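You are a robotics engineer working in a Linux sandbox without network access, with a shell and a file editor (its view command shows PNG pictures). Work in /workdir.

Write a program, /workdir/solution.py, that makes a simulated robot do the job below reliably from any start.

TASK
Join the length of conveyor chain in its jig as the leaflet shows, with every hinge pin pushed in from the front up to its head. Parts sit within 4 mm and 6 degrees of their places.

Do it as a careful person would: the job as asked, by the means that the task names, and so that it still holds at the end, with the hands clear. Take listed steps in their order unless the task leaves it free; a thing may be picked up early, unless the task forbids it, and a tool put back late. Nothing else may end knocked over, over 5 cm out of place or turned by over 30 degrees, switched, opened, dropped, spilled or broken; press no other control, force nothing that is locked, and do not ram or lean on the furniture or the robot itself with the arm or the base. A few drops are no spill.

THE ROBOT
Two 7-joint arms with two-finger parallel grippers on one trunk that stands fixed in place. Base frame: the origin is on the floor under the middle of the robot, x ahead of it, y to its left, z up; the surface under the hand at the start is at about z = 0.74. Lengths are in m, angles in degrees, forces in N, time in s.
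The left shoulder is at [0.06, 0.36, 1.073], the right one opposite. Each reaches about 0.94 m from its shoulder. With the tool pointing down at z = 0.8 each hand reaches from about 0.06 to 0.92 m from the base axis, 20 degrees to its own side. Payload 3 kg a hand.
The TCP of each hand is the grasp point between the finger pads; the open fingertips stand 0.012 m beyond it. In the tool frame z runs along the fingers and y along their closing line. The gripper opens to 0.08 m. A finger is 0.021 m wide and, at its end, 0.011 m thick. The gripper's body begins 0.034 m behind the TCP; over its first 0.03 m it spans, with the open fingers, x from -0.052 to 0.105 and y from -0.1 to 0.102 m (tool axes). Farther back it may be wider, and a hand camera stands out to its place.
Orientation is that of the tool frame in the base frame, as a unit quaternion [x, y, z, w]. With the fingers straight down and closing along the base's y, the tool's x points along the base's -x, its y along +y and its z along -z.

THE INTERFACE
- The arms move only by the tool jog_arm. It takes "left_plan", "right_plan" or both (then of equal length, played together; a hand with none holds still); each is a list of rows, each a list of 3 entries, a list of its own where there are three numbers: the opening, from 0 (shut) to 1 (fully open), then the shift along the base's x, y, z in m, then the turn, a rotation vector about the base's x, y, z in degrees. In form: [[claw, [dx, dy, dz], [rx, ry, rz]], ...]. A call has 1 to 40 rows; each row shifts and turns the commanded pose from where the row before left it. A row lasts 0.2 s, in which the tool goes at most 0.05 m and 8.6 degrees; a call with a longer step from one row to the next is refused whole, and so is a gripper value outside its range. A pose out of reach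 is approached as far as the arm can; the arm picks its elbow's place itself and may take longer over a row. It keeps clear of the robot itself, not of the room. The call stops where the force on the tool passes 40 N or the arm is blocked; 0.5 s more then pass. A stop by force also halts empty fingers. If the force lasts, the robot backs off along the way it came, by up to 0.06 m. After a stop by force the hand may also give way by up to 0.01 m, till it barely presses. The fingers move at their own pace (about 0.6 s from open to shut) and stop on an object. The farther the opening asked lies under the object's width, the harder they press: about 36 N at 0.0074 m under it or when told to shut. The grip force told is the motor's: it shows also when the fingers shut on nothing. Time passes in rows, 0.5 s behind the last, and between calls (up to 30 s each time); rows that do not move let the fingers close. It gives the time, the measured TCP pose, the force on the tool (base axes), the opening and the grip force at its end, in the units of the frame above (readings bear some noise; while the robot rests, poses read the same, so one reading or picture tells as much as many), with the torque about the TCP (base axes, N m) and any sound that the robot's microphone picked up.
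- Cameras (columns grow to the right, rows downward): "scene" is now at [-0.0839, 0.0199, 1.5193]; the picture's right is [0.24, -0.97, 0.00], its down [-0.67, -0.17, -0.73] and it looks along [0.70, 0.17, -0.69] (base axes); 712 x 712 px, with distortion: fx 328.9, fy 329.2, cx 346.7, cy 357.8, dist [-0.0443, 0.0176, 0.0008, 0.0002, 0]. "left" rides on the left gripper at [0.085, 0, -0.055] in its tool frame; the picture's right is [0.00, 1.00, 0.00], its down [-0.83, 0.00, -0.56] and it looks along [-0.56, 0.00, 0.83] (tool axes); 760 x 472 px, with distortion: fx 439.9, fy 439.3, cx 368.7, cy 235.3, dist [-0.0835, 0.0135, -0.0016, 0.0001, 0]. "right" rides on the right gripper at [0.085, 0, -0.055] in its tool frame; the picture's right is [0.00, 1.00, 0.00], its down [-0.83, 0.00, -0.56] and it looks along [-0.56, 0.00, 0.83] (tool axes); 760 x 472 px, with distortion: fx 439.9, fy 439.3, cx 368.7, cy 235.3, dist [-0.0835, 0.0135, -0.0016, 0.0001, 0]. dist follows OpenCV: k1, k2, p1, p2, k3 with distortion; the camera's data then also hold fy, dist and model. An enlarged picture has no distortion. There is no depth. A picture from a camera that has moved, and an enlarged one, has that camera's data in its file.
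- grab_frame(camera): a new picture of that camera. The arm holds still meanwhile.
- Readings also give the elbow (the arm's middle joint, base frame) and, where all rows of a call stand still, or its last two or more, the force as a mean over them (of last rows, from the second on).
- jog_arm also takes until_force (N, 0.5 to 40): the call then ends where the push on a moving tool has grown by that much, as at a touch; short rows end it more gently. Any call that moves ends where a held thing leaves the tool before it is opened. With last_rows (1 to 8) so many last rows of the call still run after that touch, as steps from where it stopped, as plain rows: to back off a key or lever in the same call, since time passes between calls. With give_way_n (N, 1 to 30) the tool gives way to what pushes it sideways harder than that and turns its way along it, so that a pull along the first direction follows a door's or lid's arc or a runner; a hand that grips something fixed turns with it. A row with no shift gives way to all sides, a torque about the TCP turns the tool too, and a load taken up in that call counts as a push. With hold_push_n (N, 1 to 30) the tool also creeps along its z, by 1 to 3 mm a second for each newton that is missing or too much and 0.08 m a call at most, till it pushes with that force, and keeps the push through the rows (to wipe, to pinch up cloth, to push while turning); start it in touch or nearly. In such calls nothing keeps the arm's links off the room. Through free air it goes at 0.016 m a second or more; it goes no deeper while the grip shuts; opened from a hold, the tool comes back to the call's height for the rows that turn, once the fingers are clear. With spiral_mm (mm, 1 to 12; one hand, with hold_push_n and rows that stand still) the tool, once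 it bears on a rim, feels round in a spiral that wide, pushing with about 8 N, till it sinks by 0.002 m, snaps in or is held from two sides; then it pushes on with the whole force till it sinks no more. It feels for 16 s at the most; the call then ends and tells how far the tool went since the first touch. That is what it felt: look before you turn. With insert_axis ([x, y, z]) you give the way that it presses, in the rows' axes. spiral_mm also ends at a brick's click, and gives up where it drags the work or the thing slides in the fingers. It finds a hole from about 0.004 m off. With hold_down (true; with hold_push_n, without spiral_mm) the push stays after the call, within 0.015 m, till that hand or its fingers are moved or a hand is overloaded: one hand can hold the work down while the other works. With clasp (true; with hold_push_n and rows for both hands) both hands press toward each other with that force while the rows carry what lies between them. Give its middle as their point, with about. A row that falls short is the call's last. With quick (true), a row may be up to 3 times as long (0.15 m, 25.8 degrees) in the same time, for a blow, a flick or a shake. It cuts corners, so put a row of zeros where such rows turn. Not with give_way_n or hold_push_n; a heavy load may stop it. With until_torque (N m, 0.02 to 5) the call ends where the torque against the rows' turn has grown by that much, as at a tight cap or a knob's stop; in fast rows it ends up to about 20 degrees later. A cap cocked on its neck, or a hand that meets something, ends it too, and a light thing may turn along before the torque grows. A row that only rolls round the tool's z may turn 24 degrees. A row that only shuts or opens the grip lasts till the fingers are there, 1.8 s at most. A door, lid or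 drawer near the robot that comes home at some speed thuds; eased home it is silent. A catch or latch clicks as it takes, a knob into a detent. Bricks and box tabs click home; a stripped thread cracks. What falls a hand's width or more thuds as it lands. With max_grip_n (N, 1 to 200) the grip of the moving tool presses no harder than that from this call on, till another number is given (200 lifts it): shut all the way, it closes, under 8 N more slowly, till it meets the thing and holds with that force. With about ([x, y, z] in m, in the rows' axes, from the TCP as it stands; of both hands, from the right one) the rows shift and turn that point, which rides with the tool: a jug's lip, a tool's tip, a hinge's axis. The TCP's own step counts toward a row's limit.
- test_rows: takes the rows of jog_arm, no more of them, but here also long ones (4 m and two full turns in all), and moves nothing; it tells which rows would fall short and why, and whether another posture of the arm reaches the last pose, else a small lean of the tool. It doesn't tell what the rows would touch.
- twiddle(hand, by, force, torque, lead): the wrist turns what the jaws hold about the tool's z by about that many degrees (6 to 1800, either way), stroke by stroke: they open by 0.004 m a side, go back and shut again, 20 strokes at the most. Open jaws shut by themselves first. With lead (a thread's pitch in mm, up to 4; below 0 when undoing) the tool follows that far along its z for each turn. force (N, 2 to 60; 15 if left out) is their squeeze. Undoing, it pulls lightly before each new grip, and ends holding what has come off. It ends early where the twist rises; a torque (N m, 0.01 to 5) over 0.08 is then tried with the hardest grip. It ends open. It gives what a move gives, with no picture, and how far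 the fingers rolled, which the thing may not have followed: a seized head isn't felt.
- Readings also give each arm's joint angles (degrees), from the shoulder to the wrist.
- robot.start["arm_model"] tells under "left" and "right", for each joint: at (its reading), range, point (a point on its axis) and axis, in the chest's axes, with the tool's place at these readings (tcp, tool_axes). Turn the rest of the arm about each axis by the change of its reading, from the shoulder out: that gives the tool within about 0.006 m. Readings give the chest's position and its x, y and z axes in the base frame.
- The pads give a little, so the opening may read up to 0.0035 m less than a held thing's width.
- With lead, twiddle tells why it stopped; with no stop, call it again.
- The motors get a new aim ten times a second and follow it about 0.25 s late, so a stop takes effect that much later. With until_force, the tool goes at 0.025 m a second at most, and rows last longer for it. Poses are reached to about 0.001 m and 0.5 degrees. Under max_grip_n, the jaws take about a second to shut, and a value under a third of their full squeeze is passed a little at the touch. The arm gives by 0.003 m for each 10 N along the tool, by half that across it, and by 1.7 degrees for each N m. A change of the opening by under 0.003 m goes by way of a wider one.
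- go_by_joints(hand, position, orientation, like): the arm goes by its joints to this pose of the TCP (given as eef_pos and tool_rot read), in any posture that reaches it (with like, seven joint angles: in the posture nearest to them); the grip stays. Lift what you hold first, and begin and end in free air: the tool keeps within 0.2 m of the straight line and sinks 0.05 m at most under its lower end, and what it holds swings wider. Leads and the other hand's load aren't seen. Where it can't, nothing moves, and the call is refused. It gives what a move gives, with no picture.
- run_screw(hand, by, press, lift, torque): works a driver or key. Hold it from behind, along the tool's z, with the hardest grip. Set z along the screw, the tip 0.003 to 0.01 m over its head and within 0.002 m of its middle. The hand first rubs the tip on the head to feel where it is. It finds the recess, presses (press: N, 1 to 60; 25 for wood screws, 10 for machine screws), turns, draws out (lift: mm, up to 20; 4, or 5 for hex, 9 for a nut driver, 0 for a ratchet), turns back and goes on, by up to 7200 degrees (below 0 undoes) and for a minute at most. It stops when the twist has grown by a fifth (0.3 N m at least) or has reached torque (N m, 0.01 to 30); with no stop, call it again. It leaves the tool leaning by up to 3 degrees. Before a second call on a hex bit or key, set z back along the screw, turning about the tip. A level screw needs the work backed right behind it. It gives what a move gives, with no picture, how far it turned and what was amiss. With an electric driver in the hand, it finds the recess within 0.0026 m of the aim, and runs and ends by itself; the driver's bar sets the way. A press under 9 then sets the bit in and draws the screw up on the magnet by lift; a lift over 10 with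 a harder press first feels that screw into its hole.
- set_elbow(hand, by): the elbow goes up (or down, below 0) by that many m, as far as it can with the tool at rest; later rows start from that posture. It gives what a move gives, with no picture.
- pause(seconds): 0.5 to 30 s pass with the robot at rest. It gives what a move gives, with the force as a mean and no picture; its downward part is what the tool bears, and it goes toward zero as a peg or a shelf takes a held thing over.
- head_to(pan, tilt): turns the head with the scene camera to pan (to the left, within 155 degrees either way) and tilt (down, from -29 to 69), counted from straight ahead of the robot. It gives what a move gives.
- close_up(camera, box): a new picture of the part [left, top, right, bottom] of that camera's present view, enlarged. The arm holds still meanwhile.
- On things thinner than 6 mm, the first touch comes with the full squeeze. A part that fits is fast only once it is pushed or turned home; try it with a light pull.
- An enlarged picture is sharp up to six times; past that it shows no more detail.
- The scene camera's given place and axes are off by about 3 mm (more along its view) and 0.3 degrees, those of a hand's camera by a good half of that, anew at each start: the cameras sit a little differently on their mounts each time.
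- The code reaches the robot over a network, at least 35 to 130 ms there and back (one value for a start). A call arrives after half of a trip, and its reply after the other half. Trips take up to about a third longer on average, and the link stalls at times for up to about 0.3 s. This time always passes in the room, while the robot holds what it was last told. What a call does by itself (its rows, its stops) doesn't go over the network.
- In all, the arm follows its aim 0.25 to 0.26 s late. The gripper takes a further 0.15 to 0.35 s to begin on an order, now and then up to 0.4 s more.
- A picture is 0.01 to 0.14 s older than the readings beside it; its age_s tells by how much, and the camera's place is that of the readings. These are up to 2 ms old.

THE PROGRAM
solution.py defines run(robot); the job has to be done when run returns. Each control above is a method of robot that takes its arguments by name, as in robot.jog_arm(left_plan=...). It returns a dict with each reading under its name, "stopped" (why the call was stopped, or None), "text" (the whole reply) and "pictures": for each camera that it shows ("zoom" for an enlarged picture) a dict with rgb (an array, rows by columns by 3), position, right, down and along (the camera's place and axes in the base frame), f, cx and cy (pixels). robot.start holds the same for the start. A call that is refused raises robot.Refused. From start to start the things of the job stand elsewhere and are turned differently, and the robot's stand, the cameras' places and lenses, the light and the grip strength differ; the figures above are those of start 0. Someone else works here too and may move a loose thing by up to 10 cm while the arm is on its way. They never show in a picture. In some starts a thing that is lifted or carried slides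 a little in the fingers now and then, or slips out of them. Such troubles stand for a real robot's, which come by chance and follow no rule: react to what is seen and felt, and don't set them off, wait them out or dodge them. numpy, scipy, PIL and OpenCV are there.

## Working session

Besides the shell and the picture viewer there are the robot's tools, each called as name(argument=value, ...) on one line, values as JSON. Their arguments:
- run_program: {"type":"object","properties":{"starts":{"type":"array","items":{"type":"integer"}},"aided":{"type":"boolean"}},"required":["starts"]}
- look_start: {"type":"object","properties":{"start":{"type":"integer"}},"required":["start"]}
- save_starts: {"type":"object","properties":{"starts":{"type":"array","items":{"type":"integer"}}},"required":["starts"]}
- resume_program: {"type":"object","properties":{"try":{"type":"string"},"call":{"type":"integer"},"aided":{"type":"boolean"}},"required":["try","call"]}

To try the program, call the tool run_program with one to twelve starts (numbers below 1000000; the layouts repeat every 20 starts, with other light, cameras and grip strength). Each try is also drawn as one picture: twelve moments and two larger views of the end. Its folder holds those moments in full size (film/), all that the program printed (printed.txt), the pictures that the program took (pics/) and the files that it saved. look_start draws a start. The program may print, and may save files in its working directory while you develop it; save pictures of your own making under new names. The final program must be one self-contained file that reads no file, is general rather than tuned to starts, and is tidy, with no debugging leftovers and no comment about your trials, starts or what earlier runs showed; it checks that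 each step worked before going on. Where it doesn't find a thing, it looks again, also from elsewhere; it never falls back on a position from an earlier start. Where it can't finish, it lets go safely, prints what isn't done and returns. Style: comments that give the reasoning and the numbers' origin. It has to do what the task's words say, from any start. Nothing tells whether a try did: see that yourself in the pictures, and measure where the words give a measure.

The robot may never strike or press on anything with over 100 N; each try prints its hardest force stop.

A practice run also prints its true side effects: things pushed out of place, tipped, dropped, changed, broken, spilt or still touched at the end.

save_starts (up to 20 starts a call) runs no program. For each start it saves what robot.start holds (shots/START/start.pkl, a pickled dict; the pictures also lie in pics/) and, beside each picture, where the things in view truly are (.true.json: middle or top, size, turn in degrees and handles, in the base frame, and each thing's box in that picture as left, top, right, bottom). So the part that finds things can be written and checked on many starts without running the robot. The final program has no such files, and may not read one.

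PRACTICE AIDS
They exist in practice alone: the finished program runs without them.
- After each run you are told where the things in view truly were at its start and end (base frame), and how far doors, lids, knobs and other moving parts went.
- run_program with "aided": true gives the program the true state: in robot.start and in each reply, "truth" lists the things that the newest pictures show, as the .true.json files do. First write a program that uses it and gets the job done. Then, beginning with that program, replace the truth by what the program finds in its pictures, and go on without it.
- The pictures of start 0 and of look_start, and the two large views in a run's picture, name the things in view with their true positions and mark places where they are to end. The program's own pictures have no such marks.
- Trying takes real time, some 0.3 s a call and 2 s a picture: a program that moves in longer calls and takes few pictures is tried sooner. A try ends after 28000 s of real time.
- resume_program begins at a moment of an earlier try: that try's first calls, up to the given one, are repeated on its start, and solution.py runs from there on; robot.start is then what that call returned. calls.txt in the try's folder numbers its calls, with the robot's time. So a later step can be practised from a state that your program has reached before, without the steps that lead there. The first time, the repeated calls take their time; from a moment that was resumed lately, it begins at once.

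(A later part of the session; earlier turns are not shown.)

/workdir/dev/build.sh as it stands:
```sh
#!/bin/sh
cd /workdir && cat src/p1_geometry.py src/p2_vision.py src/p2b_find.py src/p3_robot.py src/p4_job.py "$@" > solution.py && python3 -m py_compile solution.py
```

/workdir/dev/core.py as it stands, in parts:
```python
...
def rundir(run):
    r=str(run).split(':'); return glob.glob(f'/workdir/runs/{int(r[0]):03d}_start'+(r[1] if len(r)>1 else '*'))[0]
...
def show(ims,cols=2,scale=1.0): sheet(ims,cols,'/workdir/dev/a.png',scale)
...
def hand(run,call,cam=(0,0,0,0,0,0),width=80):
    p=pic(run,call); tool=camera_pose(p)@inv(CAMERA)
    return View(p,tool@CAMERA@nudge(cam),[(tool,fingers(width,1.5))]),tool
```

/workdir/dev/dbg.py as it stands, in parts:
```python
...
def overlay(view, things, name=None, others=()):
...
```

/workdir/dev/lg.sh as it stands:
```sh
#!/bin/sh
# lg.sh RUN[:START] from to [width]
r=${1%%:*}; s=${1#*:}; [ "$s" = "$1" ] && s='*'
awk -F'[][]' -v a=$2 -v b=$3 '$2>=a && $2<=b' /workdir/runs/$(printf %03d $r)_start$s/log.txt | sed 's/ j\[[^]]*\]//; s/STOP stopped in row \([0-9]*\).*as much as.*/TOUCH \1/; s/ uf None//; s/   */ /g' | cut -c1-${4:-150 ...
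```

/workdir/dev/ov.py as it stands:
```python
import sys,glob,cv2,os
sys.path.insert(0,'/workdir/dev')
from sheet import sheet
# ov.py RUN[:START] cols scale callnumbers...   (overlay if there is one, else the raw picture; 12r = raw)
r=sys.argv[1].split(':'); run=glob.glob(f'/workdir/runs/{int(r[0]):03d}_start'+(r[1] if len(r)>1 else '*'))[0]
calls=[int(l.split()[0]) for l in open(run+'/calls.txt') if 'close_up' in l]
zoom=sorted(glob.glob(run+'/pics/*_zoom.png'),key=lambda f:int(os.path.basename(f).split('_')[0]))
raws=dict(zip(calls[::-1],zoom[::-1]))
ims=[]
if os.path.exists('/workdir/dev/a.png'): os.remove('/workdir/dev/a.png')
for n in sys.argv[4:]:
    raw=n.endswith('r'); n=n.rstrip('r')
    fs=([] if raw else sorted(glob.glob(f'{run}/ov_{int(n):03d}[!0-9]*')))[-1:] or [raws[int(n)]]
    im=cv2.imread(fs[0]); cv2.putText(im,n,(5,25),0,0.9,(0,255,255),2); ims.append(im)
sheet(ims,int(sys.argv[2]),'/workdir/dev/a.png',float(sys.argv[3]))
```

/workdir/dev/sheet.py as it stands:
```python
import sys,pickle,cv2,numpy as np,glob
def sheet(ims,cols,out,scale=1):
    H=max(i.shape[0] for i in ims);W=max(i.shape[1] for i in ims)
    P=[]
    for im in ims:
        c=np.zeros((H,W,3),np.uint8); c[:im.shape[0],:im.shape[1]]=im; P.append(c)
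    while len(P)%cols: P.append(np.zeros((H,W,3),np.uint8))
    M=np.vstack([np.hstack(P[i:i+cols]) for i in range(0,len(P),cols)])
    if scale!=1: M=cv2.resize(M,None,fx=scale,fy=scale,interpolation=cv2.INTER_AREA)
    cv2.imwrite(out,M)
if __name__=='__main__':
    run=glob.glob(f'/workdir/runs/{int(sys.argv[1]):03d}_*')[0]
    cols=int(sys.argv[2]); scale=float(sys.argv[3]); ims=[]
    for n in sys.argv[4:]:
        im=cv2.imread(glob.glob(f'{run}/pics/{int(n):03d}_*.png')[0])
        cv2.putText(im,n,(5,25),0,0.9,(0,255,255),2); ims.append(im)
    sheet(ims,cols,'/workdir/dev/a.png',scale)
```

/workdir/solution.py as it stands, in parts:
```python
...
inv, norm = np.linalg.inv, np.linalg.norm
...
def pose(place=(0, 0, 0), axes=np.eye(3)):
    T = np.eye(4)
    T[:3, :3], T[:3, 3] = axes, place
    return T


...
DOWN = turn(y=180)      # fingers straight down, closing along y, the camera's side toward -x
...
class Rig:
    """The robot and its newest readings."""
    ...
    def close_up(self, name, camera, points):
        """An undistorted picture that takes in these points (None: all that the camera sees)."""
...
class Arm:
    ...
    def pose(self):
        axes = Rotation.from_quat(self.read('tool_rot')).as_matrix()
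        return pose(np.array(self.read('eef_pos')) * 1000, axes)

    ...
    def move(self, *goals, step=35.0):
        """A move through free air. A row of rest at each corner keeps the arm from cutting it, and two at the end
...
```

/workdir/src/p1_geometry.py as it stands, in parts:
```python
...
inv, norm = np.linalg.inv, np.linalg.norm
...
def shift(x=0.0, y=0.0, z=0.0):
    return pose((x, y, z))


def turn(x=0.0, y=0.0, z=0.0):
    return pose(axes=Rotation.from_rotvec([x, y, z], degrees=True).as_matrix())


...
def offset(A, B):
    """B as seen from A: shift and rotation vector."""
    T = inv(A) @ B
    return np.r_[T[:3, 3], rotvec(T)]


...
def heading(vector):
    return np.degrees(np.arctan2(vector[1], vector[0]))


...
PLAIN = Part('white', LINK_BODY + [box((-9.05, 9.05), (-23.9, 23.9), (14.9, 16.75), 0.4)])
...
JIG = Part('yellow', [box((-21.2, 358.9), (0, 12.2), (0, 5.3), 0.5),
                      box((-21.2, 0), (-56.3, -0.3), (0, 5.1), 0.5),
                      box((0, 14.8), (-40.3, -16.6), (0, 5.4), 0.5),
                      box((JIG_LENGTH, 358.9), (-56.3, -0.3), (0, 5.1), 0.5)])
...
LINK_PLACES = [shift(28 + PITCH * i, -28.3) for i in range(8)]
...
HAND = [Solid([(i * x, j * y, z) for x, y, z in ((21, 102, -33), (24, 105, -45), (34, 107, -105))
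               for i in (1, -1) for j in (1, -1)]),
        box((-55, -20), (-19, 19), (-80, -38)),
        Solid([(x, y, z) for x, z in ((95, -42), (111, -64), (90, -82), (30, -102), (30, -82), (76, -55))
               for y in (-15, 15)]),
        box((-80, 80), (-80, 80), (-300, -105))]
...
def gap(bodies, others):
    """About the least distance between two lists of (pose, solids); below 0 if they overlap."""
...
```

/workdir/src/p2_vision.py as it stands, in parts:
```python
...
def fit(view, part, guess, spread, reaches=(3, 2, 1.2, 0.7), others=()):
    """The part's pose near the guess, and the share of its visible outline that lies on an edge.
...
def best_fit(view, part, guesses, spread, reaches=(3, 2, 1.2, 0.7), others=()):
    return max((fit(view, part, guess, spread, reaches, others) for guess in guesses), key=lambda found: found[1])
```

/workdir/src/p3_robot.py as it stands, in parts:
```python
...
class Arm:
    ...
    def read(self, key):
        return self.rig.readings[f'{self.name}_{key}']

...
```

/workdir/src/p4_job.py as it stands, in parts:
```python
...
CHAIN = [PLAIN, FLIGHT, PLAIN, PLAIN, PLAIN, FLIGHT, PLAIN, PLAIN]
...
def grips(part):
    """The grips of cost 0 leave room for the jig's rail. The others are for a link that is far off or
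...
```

```bash
cd /workdir && cat > dev/t_nb2.py <<'E'
exec(open('/workdir/dev/core.py').read())
import re
log=open(rundir(15)+'/log.txt').read()
cam={m[0]:np.array(m[1].split(),float) for m in re.findall(r'calibrated (\w+) cam \[([^\]]*)\]',log)}
jp={m[0]:np.array(m[1].split(),float) for m in re.findall(r'calibrated (\w+) cam \[[^\]]*\] jig \[([^\]]*)\]',log)}
ims=[]
for call,slot,w in [(267,6,68),(286,6,55),(324,6,68),(620,6,68)]:
    v,tool=hand(15,call,cam['left'],w)
    jig=shift(*jp['left'])@turn(z=-90.25)
    ch=lambda j:[(j@T,p.solids) for T,p in zip(LINK_PLACES[:slot+1],CHAIN)]
    oth=[]
    if w==55:
        g=tool@inv(grips(PLAIN)[0].tool)
        if g[1,0]>0: g=g@turn(z=180)
        oth=[(g,PLAIN.solids)]
    jig,m=fit(v,JIG,jig,(2,3,0.01,0.01,0.01,0.5),(4,2.5,1.2,0.7),ch(jig)+oth)
    print(call,'jig',m,jig[:3,3],heading(jig[:,0]))
    res=[fit(v,CHAIN[slot],jig@LINK_PLACES[slot]@shift(x,y),(3,2,1,0.7,0.7,2),others=ch(jig)[:-1]+oth) for x in (-3,0,3) for y in (0,-2.5)]
    for T,mn in res: print('  ',round(mn,2),offset(jig@LINK_PLACES[slot],T))
    T=max(res,key=lambda r:r[1])[0]
    overlay(v,[(JIG,jig)],None,ch(jig)+oth); ims.append(overlay(v,[(PLAIN,T)],None,ch(jig)[:-1]+oth))
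show(ims,2,0.9)
E
python3 dev/t_nb2.py
```

```text
267 jig 0.8523206751054853 [663.67 168.97 770.2 ] -90.3153383913649
   0.78 [-0.37 -0.07  0.23  0.02 -0.35 -0.1 ]
   0.53 [-0.38 -3.61  0.23  0.04 -0.28 -0.13]
   0.76 [-0.26 -0.07  0.13  0.   -0.33 -0.1 ]
   0.53 [-0.2  -3.6   0.06  0.04 -0.26 -0.15]
   0.76 [-0.18 -0.08  0.06  0.   -0.35 -0.1 ]
   0.75 [-0.18 -0.09  0.06 -0.05 -0.35 -0.11]
286 jig 0.9732142857142857 [664.1 169.7 770.2] -90.31967536856534
   0.39 [-2.27  0.71  0.87  0.01 -0.29 -0.03]
   0.51 [-1.57 -2.1   0.14  0.03 -0.22  0.53]
   0.85 [ 1.07 -2.06  0.01 -0.01  0.08  0.79]
   0.85 [ 1.06 -2.07  0.01 -0.04  0.08  0.78]
   0.86 [ 1.09 -2.06 -0.01 -0.01  0.05  0.79]
   0.86 [ 1.09 -2.07 -0.01 -0.03  0.05  0.78]
324 jig 0.9363957597173145 [663.7  169.18 770.2 ] -90.26455303316112
   0.53 [-3.84 -0.56  0.37  0.09  0.03 -1.05]
   0.82 [-3.92 -4.78  0.44  0.12  0.04 -1.1 ]
   0.3 [-0.95 -0.75  0.52  0.07  0.03 -1.03]
   0.51 [-1.02 -4.83  0.41  0.1   0.05 -1.06]
   0.17 [ 2.95 -0.73 -0.05  0.03 -0.02 -0.17]
   0.19 [ 2.78 -2.36 -0.55 -0.07 -0.02 -0.56]
620 jig 0.8151260504201681 [663.69 168.84 770.2 ] -90.33914962364803
   0.76 [ 0.16  0.01  0.32 -0.01 -0.41  0.04]
   0.51 [ 0.22 -3.53  0.26  0.04 -0.35  0.05]
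   0.79 [ 0.2   0.01  0.24  0.02 -0.43  0.01]
   0.52 [ 0.34 -3.53  0.11  0.06 -0.39 -0.07]
   0.76 [ 0.31  0.    0.17 -0.03 -0.45  0.05]
   0.76 [ 0.3  -0.02  0.16 -0.07 -0.44  0.03]
```

View /workdir/dev/a.png

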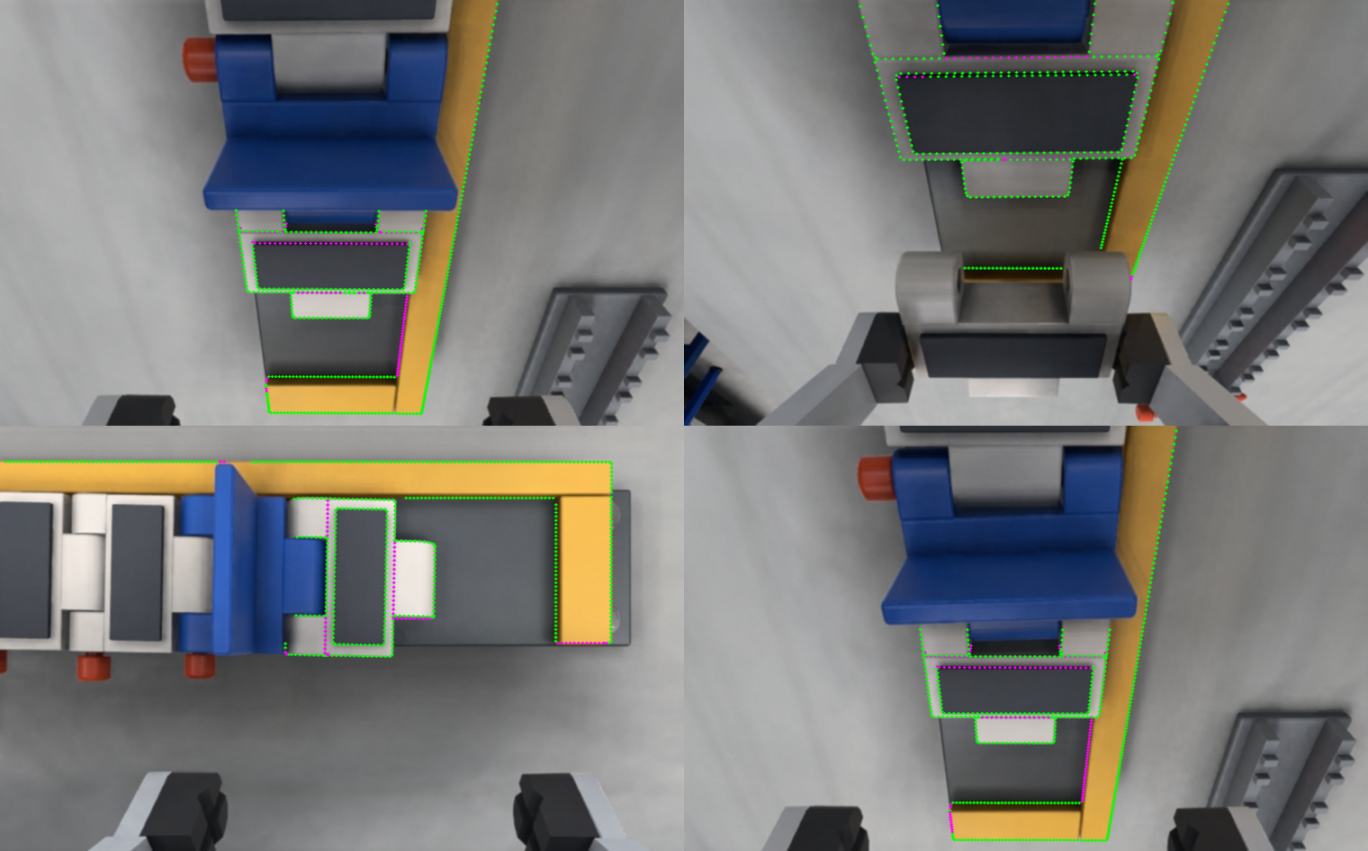

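```bash
cd /workdir && python3 dev/ov.py 15 2 0.9 269r 279r; grep -A3 "^\[27[2-8]\]" runs/015_start1/log.txt | grep "rows" | cut -c1-200 | sort -u; ls runs/015_start1/film
```

```text
[272]    t524 l rows 5 d[  0.   0. -12.] uf 6 -> [742.   43.7 759.2] F[0.  0.4 0.5] w68.0 j[18, 62, 10, 69, -12, 50, -24]  
[273]    t526 l rows 1 d[0. 0. 0.] uf None -> [742.   43.7 759.2] F[-1.   0.8 -0.1] w54.8 j[18, 62, 10, 69, -12, 50, -24]  
[274]    t529 l rows 13 d[ -4.3 -49.7  25. ] uf None -> [739.2  -6.7 786.3] F[0.2 0.1 0.8] w54.8 j[24, 64, 7, 61, -7, 56, 1]  
[275]    t531 l rows 7 d[  0.   0. -19.] uf 2 -> [738.2  -6.7 765.3] F[ 0.8 -0.2 -0.4] w54.8 j[24, 66, 7, 60, -8, 54, 1]  
[276]    t534 l rows 18 d[  0.   0. -12.] uf 2 -> [737.4  -6.5 760.4] F[ 0.  -0.2 -1.1] w54.8 j[24, 66, 7, 60, -8, 54, 1] STOP stopped in row 10 (left hand): the force on the tool changed by as much a
[277]    t535 l rows 1 d[0. 0. 0.] uf None -> [737.5  -6.5 760.6] F[-1.3 -0.6 -0.3] w67.8 j[24, 66, 7, 60, -8, 54, 1]  
[278]    t541 l rows 29 d[ 0.4 -0.3 76.8] uf None -> [738.2  -7.1 836.5] F[-0.9 -1.4  0.3] w67.8 j[9, 64, 34, 62, -34, 64, -168]  
[280]    t543 l rows 3 d[ 0.4 -1.3  0. ] uf None -> [738.1  -8.2 837.6] F[-0.8 -0.1 -0.1] w67.8 j[9, 64, 34, 61, -34, 64, -168]  
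00_0s.png
01_51s.png
02_86s.png
03_142s.png
04_203s.png
05_325s.png
06_447s.png
07_650s.png
08_764s.png
09_945s.png
10_1107s.png
11_1360s.png
```

View /workdir/dev/a.png

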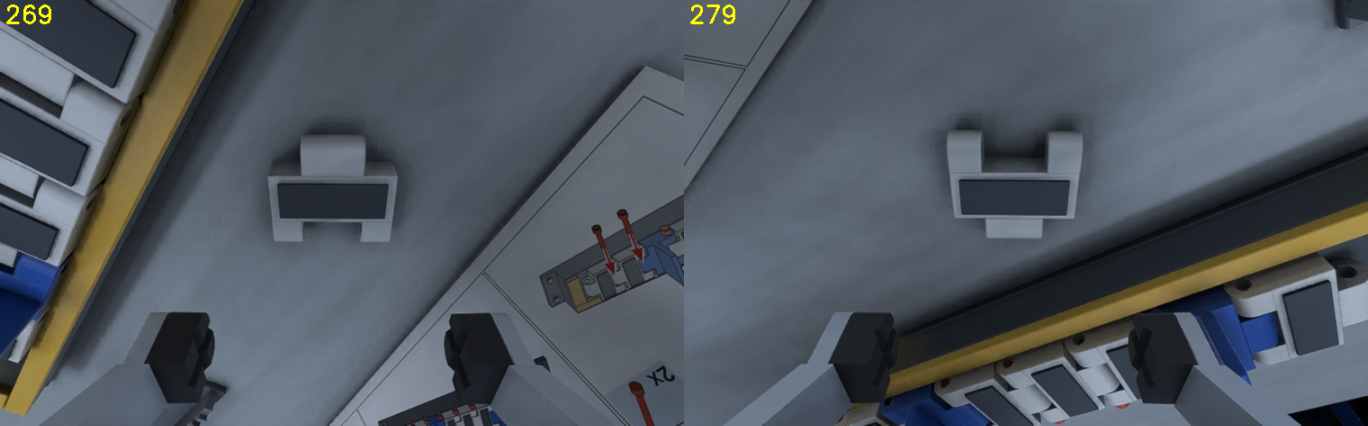

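```bash
cd /workdir && cat > dev/t_nb3.py <<'E'
exec(open('/workdir/dev/core.py').read())
import re
log=open(rundir(15)+'/log.txt').read()
cam={m[0]:np.array(m[1].split(),float) for m in re.findall(r'calibrated (\w+) cam \[([^\]]*)\]',log)}
jp={m[0]:np.array(m[1].split(),float) for m in re.findall(r'calibrated (\w+) cam \[[^\]]*\] jig \[([^\]]*)\]',log)}
ims=[]
for call,slots,w in [(269,(2,3,4),68),(279,(3,4,5,6),68),(267,(5,6),68),(286,(5,6),55)]:
    v,tool=hand(15,call,cam['left'],w)
    jig=shift(*jp['left'])@turn(z=-90.28)
    ch=lambda j:[(j@T,p.solids) for T,p in zip(LINK_PLACES[:7],CHAIN)]
    jig,m=fit(v,JIG,jig,(2,3,0.01,0.01,0.01,0.3),(4,2.5,1.2,0.7),ch(jig))
    print(call,'jig',m,jig[:3,3],heading(jig[:,0]))
    for slot in slots:
        oth=ch(jig)[:slot]+ch(jig)[slot+1:]
        T,mn=best_fit(v,CHAIN[slot],[jig@LINK_PLACES[slot]@shift(x,y) for x in (-3,0,3) for y in (0,-2.5)],(3,2,0.5,0.3,0.3,2),others=oth)
        print('  ',slot,round(mn,2),offset(jig@LINK_PLACES[slot],T))
    if call<280:
        T=shift(z=759-tool[2,3])@tool
        for s in (1,5): print('   gap to flight',s,[round(gap([(T,[h])],[ch(jig)[s]]),1) for h in HAND], 'flipped',[round(gap([(T@turn(z=180),[h])],[ch(jig)[s]]),1) for h in HAND])
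        print(offset(T,ch(jig)[5][0]@shift(0,28,44)))
E
python3 dev/t_nb3.py
```

```text
269 jig 1.0 [662.95 168.82 770.2 ] -90.39606592054295
   2 0.66 [-1.08 -0.53 -0.04  0.02 -0.01 -0.67]
   3 0.56 [-1.41 -1.32 -0.04 -0.04  0.02  0.15]
   4 0.5 [-0.81 -0.11  0.11  0.02 -0.    0.06]
   gap to flight 1 [np.float64(42.7), np.float64(75.4), np.float64(10.4), np.float64(49.6)] flipped [np.float64(42.7), np.float64(28.4), np.float64(84.5), np.float64(49.6)]
   gap to flight 5 [np.float64(9.3), np.float64(75.4), np.float64(93.1), np.float64(49.7)] flipped [np.float64(9.3), np.float64(81.8), np.float64(84.5), np.float64(49.7)]
[ -35.71 -124.33  -55.24   56.36 -170.9    -0.08]
279 jig 0.9345238095238095 [662.57 168.82 770.2 ] -90.13238488306034
   3 0.49 [-0.   -0.95  0.25 -0.01  0.08 -0.36]
   4 0.66 [-0.05 -2.35  0.08 -0.07  0.03 -1.12]
   5 0.52 [ 0.18 -2.09  0.24  0.01 -0.05  0.46]
   6 0.6 [-0.13 -1.94 -0.   -0.05  0.03  0.47]
   gap to flight 1 [np.float64(63.9), np.float64(47.7), np.float64(105.1), np.float64(50.3)] flipped [np.float64(63.9), np.float64(98.2), np.float64(27.7), np.float64(50.3)]
   gap to flight 5 [np.float64(10.1), np.float64(33.9), np.float64(70.6), np.float64(49.5)] flipped [np.float64(10.1), np.float64(60.9), np.float64(44.4), np.float64(49.5)]
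[ -39.02   82.96  -55.25 -155.76  -90.2     0.55]
267 jig 0.8565400843881856 [663.66 168.97 770.2 ] -90.31317396344107
   5 0.83 [ 0.5   0.01 -0.07 -0.02  0.01 -0.04]
   6 0.79 [-0.25 -0.08  0.08  0.   -0.08 -0.11]
   gap to flight 1 [np.float64(145.9), np.float64(190.1), np.float64(66.7), np.float64(90.1)] flipped [np.float64(145.9), np.float64(115.1), np.float64(200.1), np.float64(90.1)]
   gap to flight 5 [np.float64(5.7), np.float64(30.3), np.float64(12.6), np.float64(46.1)] flipped [np.float64(5.7), np.float64(-15.4), np.float64(57.1), np.float64(46.1)]
[  36.07   27.62  -56.86    0.1  -177.54    0.16]
286 jig 0.5751295336787565 [664.07 169.7  770.2 ] -90.31398073120934
   5 0.6 [-1.71 -2.55  0.01  0.    0.    0.08]
   6 0.86 [ 1.08 -2.05 -0.   -0.    0.02  0.78]
```

```bash
cd /workdir && dev/lg.sh 15 46 58 150; ls shots | head -3; python3 - <<'E'
import json,glob
f=sorted(glob.glob('/workdir/shots/1/**/*scene*.true.json',recursive=True))[0]
print(f); d=json.load(open(f)); print(json.dumps(d)[:2500])
E
```

```text
[46] t89 l rows 10 d[ 5. -0. -0.] uf 2 -> [635.3 81.7 795.9] F[-0.5 0.1 -0.9] w55.4 TOUCH 8
[47] t90 l rows 1 d[ 0.4 -0. -0. ] uf 7 -> [635.3 81.7 795.8] F[-0.6 0.4 -1.1] w55.4 
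[48] t93 l rows 13 d[ 0.3 18.2 -0. ] uf 7 -> [634.8 99.5 796.6] F[ 0.7 -1. -0.2] w55.4 
[49] t95 l rows 10 d[ 0. 0. -4.5] uf 2 -> [635.3 100. 794.5] F[-0.1 -0.8 -0.3] w55.4 TOUCH 6
[50] t96 l rows 1 d[0. 0. 0.] -> [635.3 100. 794.5] F[-0.8 0.5 0.3] w67.6 
[51] t98 l rows 4 d[ 0. 0. 60.] -> [634.9 100. 853.9] F[-0.8 0.5 0.8] w67.6 
[52] see_link best_fit blue match 0.77 off [ 0.52 0.29 -0.14 -0.02 -0.1 0.16]
[52] ADD_PIN 1 False
[52] plan [ 750. -160. 763.] right cost 0.0 open 17 risk 0.0 reach 112 None
[53] t100 l rows 8 d[-84.1 38.1 218.4] -> [ 552.4 138. 1072.8] F[-0.6 -1.3 -0.1] w67.6 
[54] t103 l SWING -> [ 272.3 722.6 1073.2] like [-60, 10, 0, 115, 0, 60, 0] 
[55] t106 r SWING -> [ 559.1 -153.3 1073. ] like [22, 10, 0, 115, 0, 60, -157] 
[56] t108 r rows 8 d[ 19.6 7.7 -205.9] -> [ 576.3 -146.9 867.5] F[ 0.6 0.4 -0.3] w80.0 
[57] calibrate fit black match 1.00 off [-1.66 0.96 -0.81 0.05 -0. -0.05]
0
1
10
/workdir/shots/1/pics/000_scene.true.json
{"time_s": 0.0, "things": [{"name": "plain link", "centre": [0.522, 0.209, 0.748], "size": [0.055, 0.056, 0.017], "yaw": -101.0, "tilt": 0, "foot_top_z": [0.74, 0.757], "box": [273, 345, 299, 367]}, {"name": "flight link", "centre": [0.649, 0.275, 0.762], "size": [0.055, 0.056, 0.045], "yaw": 83.0, "tilt": 0, "foot_top_z": [0.74, 0.785], "box": [261, 304, 284, 331]}, {"name": "plain link", "centre": [0.768, 0.372, 0.748], "size": [0.055, 0.056, 0.017], "yaw": -43.0, "tilt": 0, "foot_top_z": [0.74, 0.757], "box": [236, 282, 258, 300]}, {"name": "plain link", "centre": [0.645, 0.471, 0.748], "size": [0.055, 0.056, 0.017], "yaw": -160.0, "tilt": 0, "foot_top_z": [0.74, 0.757], "box": [193, 308, 215, 326]}, {"name": "plain link", "centre": [0.54, 0.047, 0.748], "size": [0.055, 0.056, 0.017], "yaw": 39.0, "tilt": 0, "foot_top_z":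 [0.74, 0.757], "box": [338, 346, 365, 368]}, {"name": "flight link", "centre": [0.568, 0.331, 0.762], "size": [0.055, 0.056, 0.045], "yaw": 2.0, "tilt": 0, "foot_top_z": [0.74, 0.785], "box": [231, 330, 257, 349]}, {"name": "plain link", "centre": [0.515, -0.069, 0.748], "size": [0.055, 0.056, 0.017], "yaw": -62.0, "tilt": 0, "foot_top_z": [0.74, 0.757], "box": [380, 355, 406, 379]}, {"name": "plain link", "centre": [0.743, 0.043, 0.748], "size": [0.055, 0.056, 0.017], "yaw": 126.0, "tilt": 0, "foot_top_z": [0.74, 0.757], "box": [346, 292, 370, 311]}, {"name": "hinge pin", "centre": [0.752, -0.161, 0.763], "size": [0.011, 0.011, 0.064], "yaw": -90.0, "tilt": 90, "foot_top_z": [0.756, 0.769], "box": [425, 292, 429, 309]}, {"name": "hinge pin", "centre": [0.752, -0.191, 0.763], "size": [0.011, 0.011, 0.064], "yaw": -90.0, "tilt": 90, "foot_top_z": [0.756, 0.769], "box": [436, 293, 440, 310]}, {"name": "hinge pin", "centre": [0.752, -0.219, 0.763], "size": [0.011, 0.011, 0.064], "yaw": -90.0, "tilt": 90, "foot_top_z": [0.756, 0.769], "box": [445, 294, 450, 310]}, {"name": "hinge pin", "centre": [0.752, -0.251, 0.763], "size": [0.011, 0.011, 0.064], "yaw": -90.0, "tilt": 90, "foot_top_z": [0.756, 0.769], "box": [456, 295, 461, 311]}, {"name": "hinge pin", "centre": [0.752, -0.279, 0.763], "size": [0.011, 0.011, 0.064], "yaw": -90.0, "tilt": 90, "foot_top_z": [0.756, 0.769], "box": [466, 295, 471, 312]}, {"name": "hinge pin", "centre": [0.752, -0.311, 0.763], "size": [0.011, 0.011, 0.064], "yaw": -90.0, "tilt": 90, "foot_top_z": [0.756, 0.769], "box": [476, 296, 482, 313]}, {"name": "hinge pin", "centre": [0.752, -0.339, 0.763], "size": [0.
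```

```bash
cd /workdir && cat > dev/x_hull.py <<'E'

def run(robot):
    rig = Rig(robot) if 'arm_model' in robot.start else None
    print(list(robot.start.keys()))
    def flight():
        r = robot.close_up(camera='scene', box=[270, 260, 390, 380])
        f = min((t for t in r['truth'] if t['name'] == 'flight link'), key=lambda t: norm(np.array(t['centre'][:2]) - [0.635, 0.1]))
        return np.r_[np.array(f['centre']) * 1000, f['yaw'], f['tilt']]
    r = robot.pause(seconds=0.5)
    class R: pass
    rig = R(); rig.readings = dict(r)
    def call(name, **a):
        q = getattr(robot, name)(**a); rig.readings.update(q); return q
    rig.call = call
    rig.readings['arm_model'] = {'left': {'point': [np.array([0.06, 0.36, 0.0])]}}
    rig.readings['chest position'] = [0, 0, 1.073]
    arm = Arm(rig, 'left'); arm.opening = 0
    f0 = flight(); print('start', f0)
    for spin, label, tests in ((-90, 'camera side', ((83, 62), (60, 82), (40, 106))), (90, 'back side', ((83, 50), (60, 54), (40, 62)))):
        for yt, x0 in tests:
            def T(xt, z=0): return shift(f0[0] - 27.7 - yt, f0[1] - 2.9 - xt, 770 + z) @ turn(z=spin) @ DOWN
            arm.move(shift(z=860 - arm.aim[2, 3]) @ arm.aim, T(x0, 90), T(x0))
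            for xt in range(x0, 13, -4):
                arm.move(T(xt), step=4)
                f = flight()
                if np.abs(f - f0).max() > 0.5:
                    print(label, 'y', yt, 'moved at x', xt, f - f0, arm.pose[:3, 3], arm.pose[:3, 0]); break
            else: print(label, yt, 'nothing')
            arm.move(T(x0), step=10); f0 = flight()
E
cp solution.py dev/solution_015.py; dev/build.sh dev/x_hull.py
```

```text
(no output)
```

resume_program(try="015_start1", call=51, aided=true)

```text
start 1: the program crashed; ended at 97 s after 0 calls; force stops 0; side effects: none; picture: runs/016_start1/film.png
truly, at the start (base frame, m): plain link middle [0.522, 0.209, 0.748], turned -101.0 degrees; flight link middle [0.649, 0.275, 0.762], turned 83.0 degrees; plain link middle [0.768, 0.372, 0.748], turned -43.0 degrees; plain link middle [0.645, 0.471, 0.748], turned -160.0 degrees; plain link middle [0.54, 0.047, 0.748], turned 39.0 degrees; flight link middle [0.568, 0.331, 0.762], turned 2.0 degrees; plain link middle [0.515, -0.069, 0.748], turned -62.0 degrees; plain link middle [0.743, 0.043, 0.748], turned 126.0 degrees; hinge pin middle [0.752, -0.161, 0.763], turned -90.0 degrees; hinge pin middle [0.752, -0.191, 0.763], turned -90.0 degrees; hinge pin middle [0.752, -0.219, 0.763], turned -90.0 degrees; hinge pin middle [0.752, -0.251, 0.763], turned -90.0 degrees; hinge pin middle [0.752, -0.279, 0.763], turned -90.0 degrees; hinge pin middle [0.752, -0.311, 0.763], turned -90.0 degrees; hinge pin middle [0.752, -0.339, 0.763], turned -90.0 degrees
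truly, at the end (base frame, m): plain link middle [0.522, 0.209, 0.748], turned -101.0 degrees; flight link middle [0.649, 0.275, 0.762], turned 83.0 degrees; plain link middle [0.768, 0.372, 0.748], turned -43.0 degrees; plain link middle [0.645, 0.471, 0.748], turned -160.0 degrees; plain link middle [0.635, 0.14, 0.778], turned -90.0 degrees; flight link middle [0.635, 0.099, 0.792], turned -90.0 degrees; plain link middle [0.515, -0.069, 0.748], turned -62.0 degrees; plain link middle [0.743, 0.043, 0.748], turned 126.0 degrees; hinge pin middle [0.752, -0.161, 0.763], turned -90.0 degrees; hinge pin middle [0.752, -0.191, 0.763], turned -90.0 degrees; hinge pin middle [0.752, -0.219, 0.763], turned -90.0 degrees; hinge pin middle [0.752, -0.251, 0.763], turned -90.0 degrees; hinge pin middle [0.752, -0.279, 0.763], turned -90.0 degrees; hinge pin middle [0.752, -0.311, 0.763], turned -90.0 degrees; hinge pin middle [0.752, -0.339, 0.763], turned -90.0 degrees; chain leaflet middle [0.947, -0.025, 0.873], turned -77.0 degrees
Traceback (most recent call last):
  File "solution.py", line 1426, in run
    rig = Rig(robot) if 'arm_model' in robot.start else None
          ~~~^^^^^^^
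  File "solution.py", line 548, in __init__
    self.scene_camera = camera_pose(self.lenses['scene'])
                                    ~~~~~~~~~~~^^^^^^^^^
KeyError: 'scene'
```

```bash
cd /workdir && sed -i "/rig = Rig(robot) if/d; /print(list(robot.start.keys/d" dev/x_hull.py && dev/build.sh dev/x_hull.py
```

```text
(no output)
```

resume_program(try="015_start1", call=51, aided=true)

```text
start 1: the program ran to its end; ended at 207 s after 128 calls; force stops 0; side effects: none; picture: runs/017_start1/film.png
truly, at the start (base frame, m): plain link middle [0.522, 0.209, 0.748], turned -101.0 degrees; flight link middle [0.649, 0.275, 0.762], turned 83.0 degrees; plain link middle [0.768, 0.372, 0.748], turned -43.0 degrees; plain link middle [0.645, 0.471, 0.748], turned -160.0 degrees; plain link middle [0.54, 0.047, 0.748], turned 39.0 degrees; flight link middle [0.568, 0.331, 0.762], turned 2.0 degrees; plain link middle [0.515, -0.069, 0.748], turned -62.0 degrees; plain link middle [0.743, 0.043, 0.748], turned 126.0 degrees; hinge pin middle [0.752, -0.161, 0.763], turned -90.0 degrees; hinge pin middle [0.752, -0.191, 0.763], turned -90.0 degrees; hinge pin middle [0.752, -0.219, 0.763], turned -90.0 degrees; hinge pin middle [0.752, -0.251, 0.763], turned -90.0 degrees; hinge pin middle [0.752, -0.279, 0.763], turned -90.0 degrees; hinge pin middle [0.752, -0.311, 0.763], turned -90.0 degrees; hinge pin middle [0.752, -0.339, 0.763], turned -90.0 degrees
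truly, at the end (base frame, m): plain link middle [0.522, 0.209, 0.748], turned -101.0 degrees; plain link middle [0.635, 0.141, 0.778], turned -91.0 degrees; flight link middle [0.635, 0.102, 0.792], turned -91.0 degrees; plain link middle [0.515, -0.069, 0.748], turned -62.0 degrees; plain link middle [0.743, 0.043, 0.748], turned 126.0 degrees; hinge pin middle [0.752, -0.161, 0.763], turned -90.0 degrees; hinge pin middle [0.752, -0.191, 0.763], turned -90.0 degrees; hinge pin middle [0.752, -0.219, 0.763], turned -90.0 degrees; hinge pin middle [0.752, -0.251, 0.763], turned -90.0 degrees; hinge pin middle [0.752, -0.279, 0.763], turned -90.0 degrees; hinge pin middle [0.752, -0.311, 0.763], turned -90.0 degrees; hinge pin middle [0.752, -0.339, 0.763], turned -90.0 degrees; chain leaflet middle [0.947, -0.025, 0.873], turned -77.0 degrees
start [635.  99. 792. -90.   0.]
camera side y 83 moved at x 30 [0. 1. 0. 0. 0.] [525.3  66.4 770.1] [0.00141742 0.99999501 0.00282484]
camera side y 60 moved at x 34 [ 0.  1.  1. -1.  1.] [548.2  62.2 770.1] [0.00282883 0.99997999 0.00565765]
camera side y 40 moved at x 34 [0. 2. 1. 0. 2.] [567.8  63.6 769.9] [0.00282883 0.99997999 0.00565765]
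back side y 83 moved at x 30 [0. 1. 1. 0. 4.] [524.4  68.2 771. ] [-0.00705988 -0.99997403 -0.00144833]
back side y 60 moved at x 42 [0. 1. 2. 0. 4.] [548.2  57.4 770.2] [-0.00282381 -0.999995   -0.00142441]
back side y 40 moved at x 42 [0. 1. 1. 0. 1.] [568.3  55.6 770.3] [-2.82882602e-03 -9.99995999e-01 -8.00233668e-06]
```

```bash
cd /workdir && sed -i "s/770 + z/759 + z/; s/((83, 62), (60, 82), (40, 106))/((98, 54), (83, 62), (60, 78), (35, 90))/; s/((83, 50), (60, 54), (40, 62))/((98, 50), (83, 54), (60, 58), (35, 66))/; s/T(x0, 90)/T(x0, 101)/" dev/x_hull.py && dev/build.sh dev/x_hull.py
```

```text
(no output)
```

resume_program(try="015_start1", call=51, aided=true)

```text
start 1: the program ran to its end; ended at 210 s after 130 calls; force stops 0; side effects: none; picture: runs/018_start1/film.png
truly, at the start (base frame, m): plain link middle [0.522, 0.209, 0.748], turned -101.0 degrees; flight link middle [0.649, 0.275, 0.762], turned 83.0 degrees; plain link middle [0.768, 0.372, 0.748], turned -43.0 degrees; plain link middle [0.645, 0.471, 0.748], turned -160.0 degrees; plain link middle [0.54, 0.047, 0.748], turned 39.0 degrees; flight link middle [0.568, 0.331, 0.762], turned 2.0 degrees; plain link middle [0.515, -0.069, 0.748], turned -62.0 degrees; plain link middle [0.743, 0.043, 0.748], turned 126.0 degrees; hinge pin middle [0.752, -0.161, 0.763], turned -90.0 degrees; hinge pin middle [0.752, -0.191, 0.763], turned -90.0 degrees; hinge pin middle [0.752, -0.219, 0.763], turned -90.0 degrees; hinge pin middle [0.752, -0.251, 0.763], turned -90.0 degrees; hinge pin middle [0.752, -0.279, 0.763], turned -90.0 degrees; hinge pin middle [0.752, -0.311, 0.763], turned -90.0 degrees; hinge pin middle [0.752, -0.339, 0.763], turned -90.0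 degrees
truly, at the end (base frame, m): plain link middle [0.522, 0.209, 0.748], turned -101.0 degrees; plain link middle [0.635, 0.141, 0.778], turned -91.0 degrees; flight link middle [0.635, 0.102, 0.792], turned -91.0 degrees; plain link middle [0.515, -0.069, 0.748], turned -62.0 degrees; plain link middle [0.743, 0.043, 0.748], turned 126.0 degrees; hinge pin middle [0.752, -0.161, 0.763], turned -90.0 degrees; hinge pin middle [0.752, -0.191, 0.763], turned -90.0 degrees; hinge pin middle [0.752, -0.219, 0.763], turned -90.0 degrees; hinge pin middle [0.752, -0.251, 0.763], turned -90.0 degrees; hinge pin middle [0.752, -0.279, 0.763], turned -90.0 degrees; hinge pin middle [0.752, -0.311, 0.763], turned -90.0 degrees; hinge pin middle [0.752, -0.339, 0.763], turned -90.0 degrees; chain leaflet middle [0.947, -0.025, 0.873], turned -77.0 degrees
start [635.  99. 792. -90.   0.]
camera side y 98 moved at x 30 [0. 1. 0. 0. 0.] [510.2  65.8 757.7] [0.00283284 0.999992   0.00282484]
camera side y 83 moved at x 34 [0. 0. 1. 0. 1.] [524.7  62.9 759.6] [0.00283184 0.999987   0.00424125]
camera side y 60 moved at x 42 [-1.  2.  1. -2.  1.] [548.1  54.6 759. ] [0.00566259 0.99995899 0.00706799]
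camera side y 35 moved at x 42 [1. 2. 1. 1. 3.] [571.4  55.6 759.7] [0.00566259 0.99995899 0.00706799]
back side y 98 moved at x 30 [0. 1. 1. 0. 3.] [510.2  69.9 759.6] [-0.00282583 -0.999995   -0.00142042]
back side y 83 moved at x 42 [0. 1. 1. 0. 3.] [525.2  57.3 758.6] [ 0. -1.  0.]
back side y 60 moved at x 50 [0. 0. 1. 0. 1.] [548.2  49.1 759.2] [ 2.82884300e-03 -9.99995999e-01  4.00119236e-06]
back side y 35 moved at x 50 [0. 0. 1. 0. 1.] [573.8  48.3 757.8] [ 0. -1.  0.]
```

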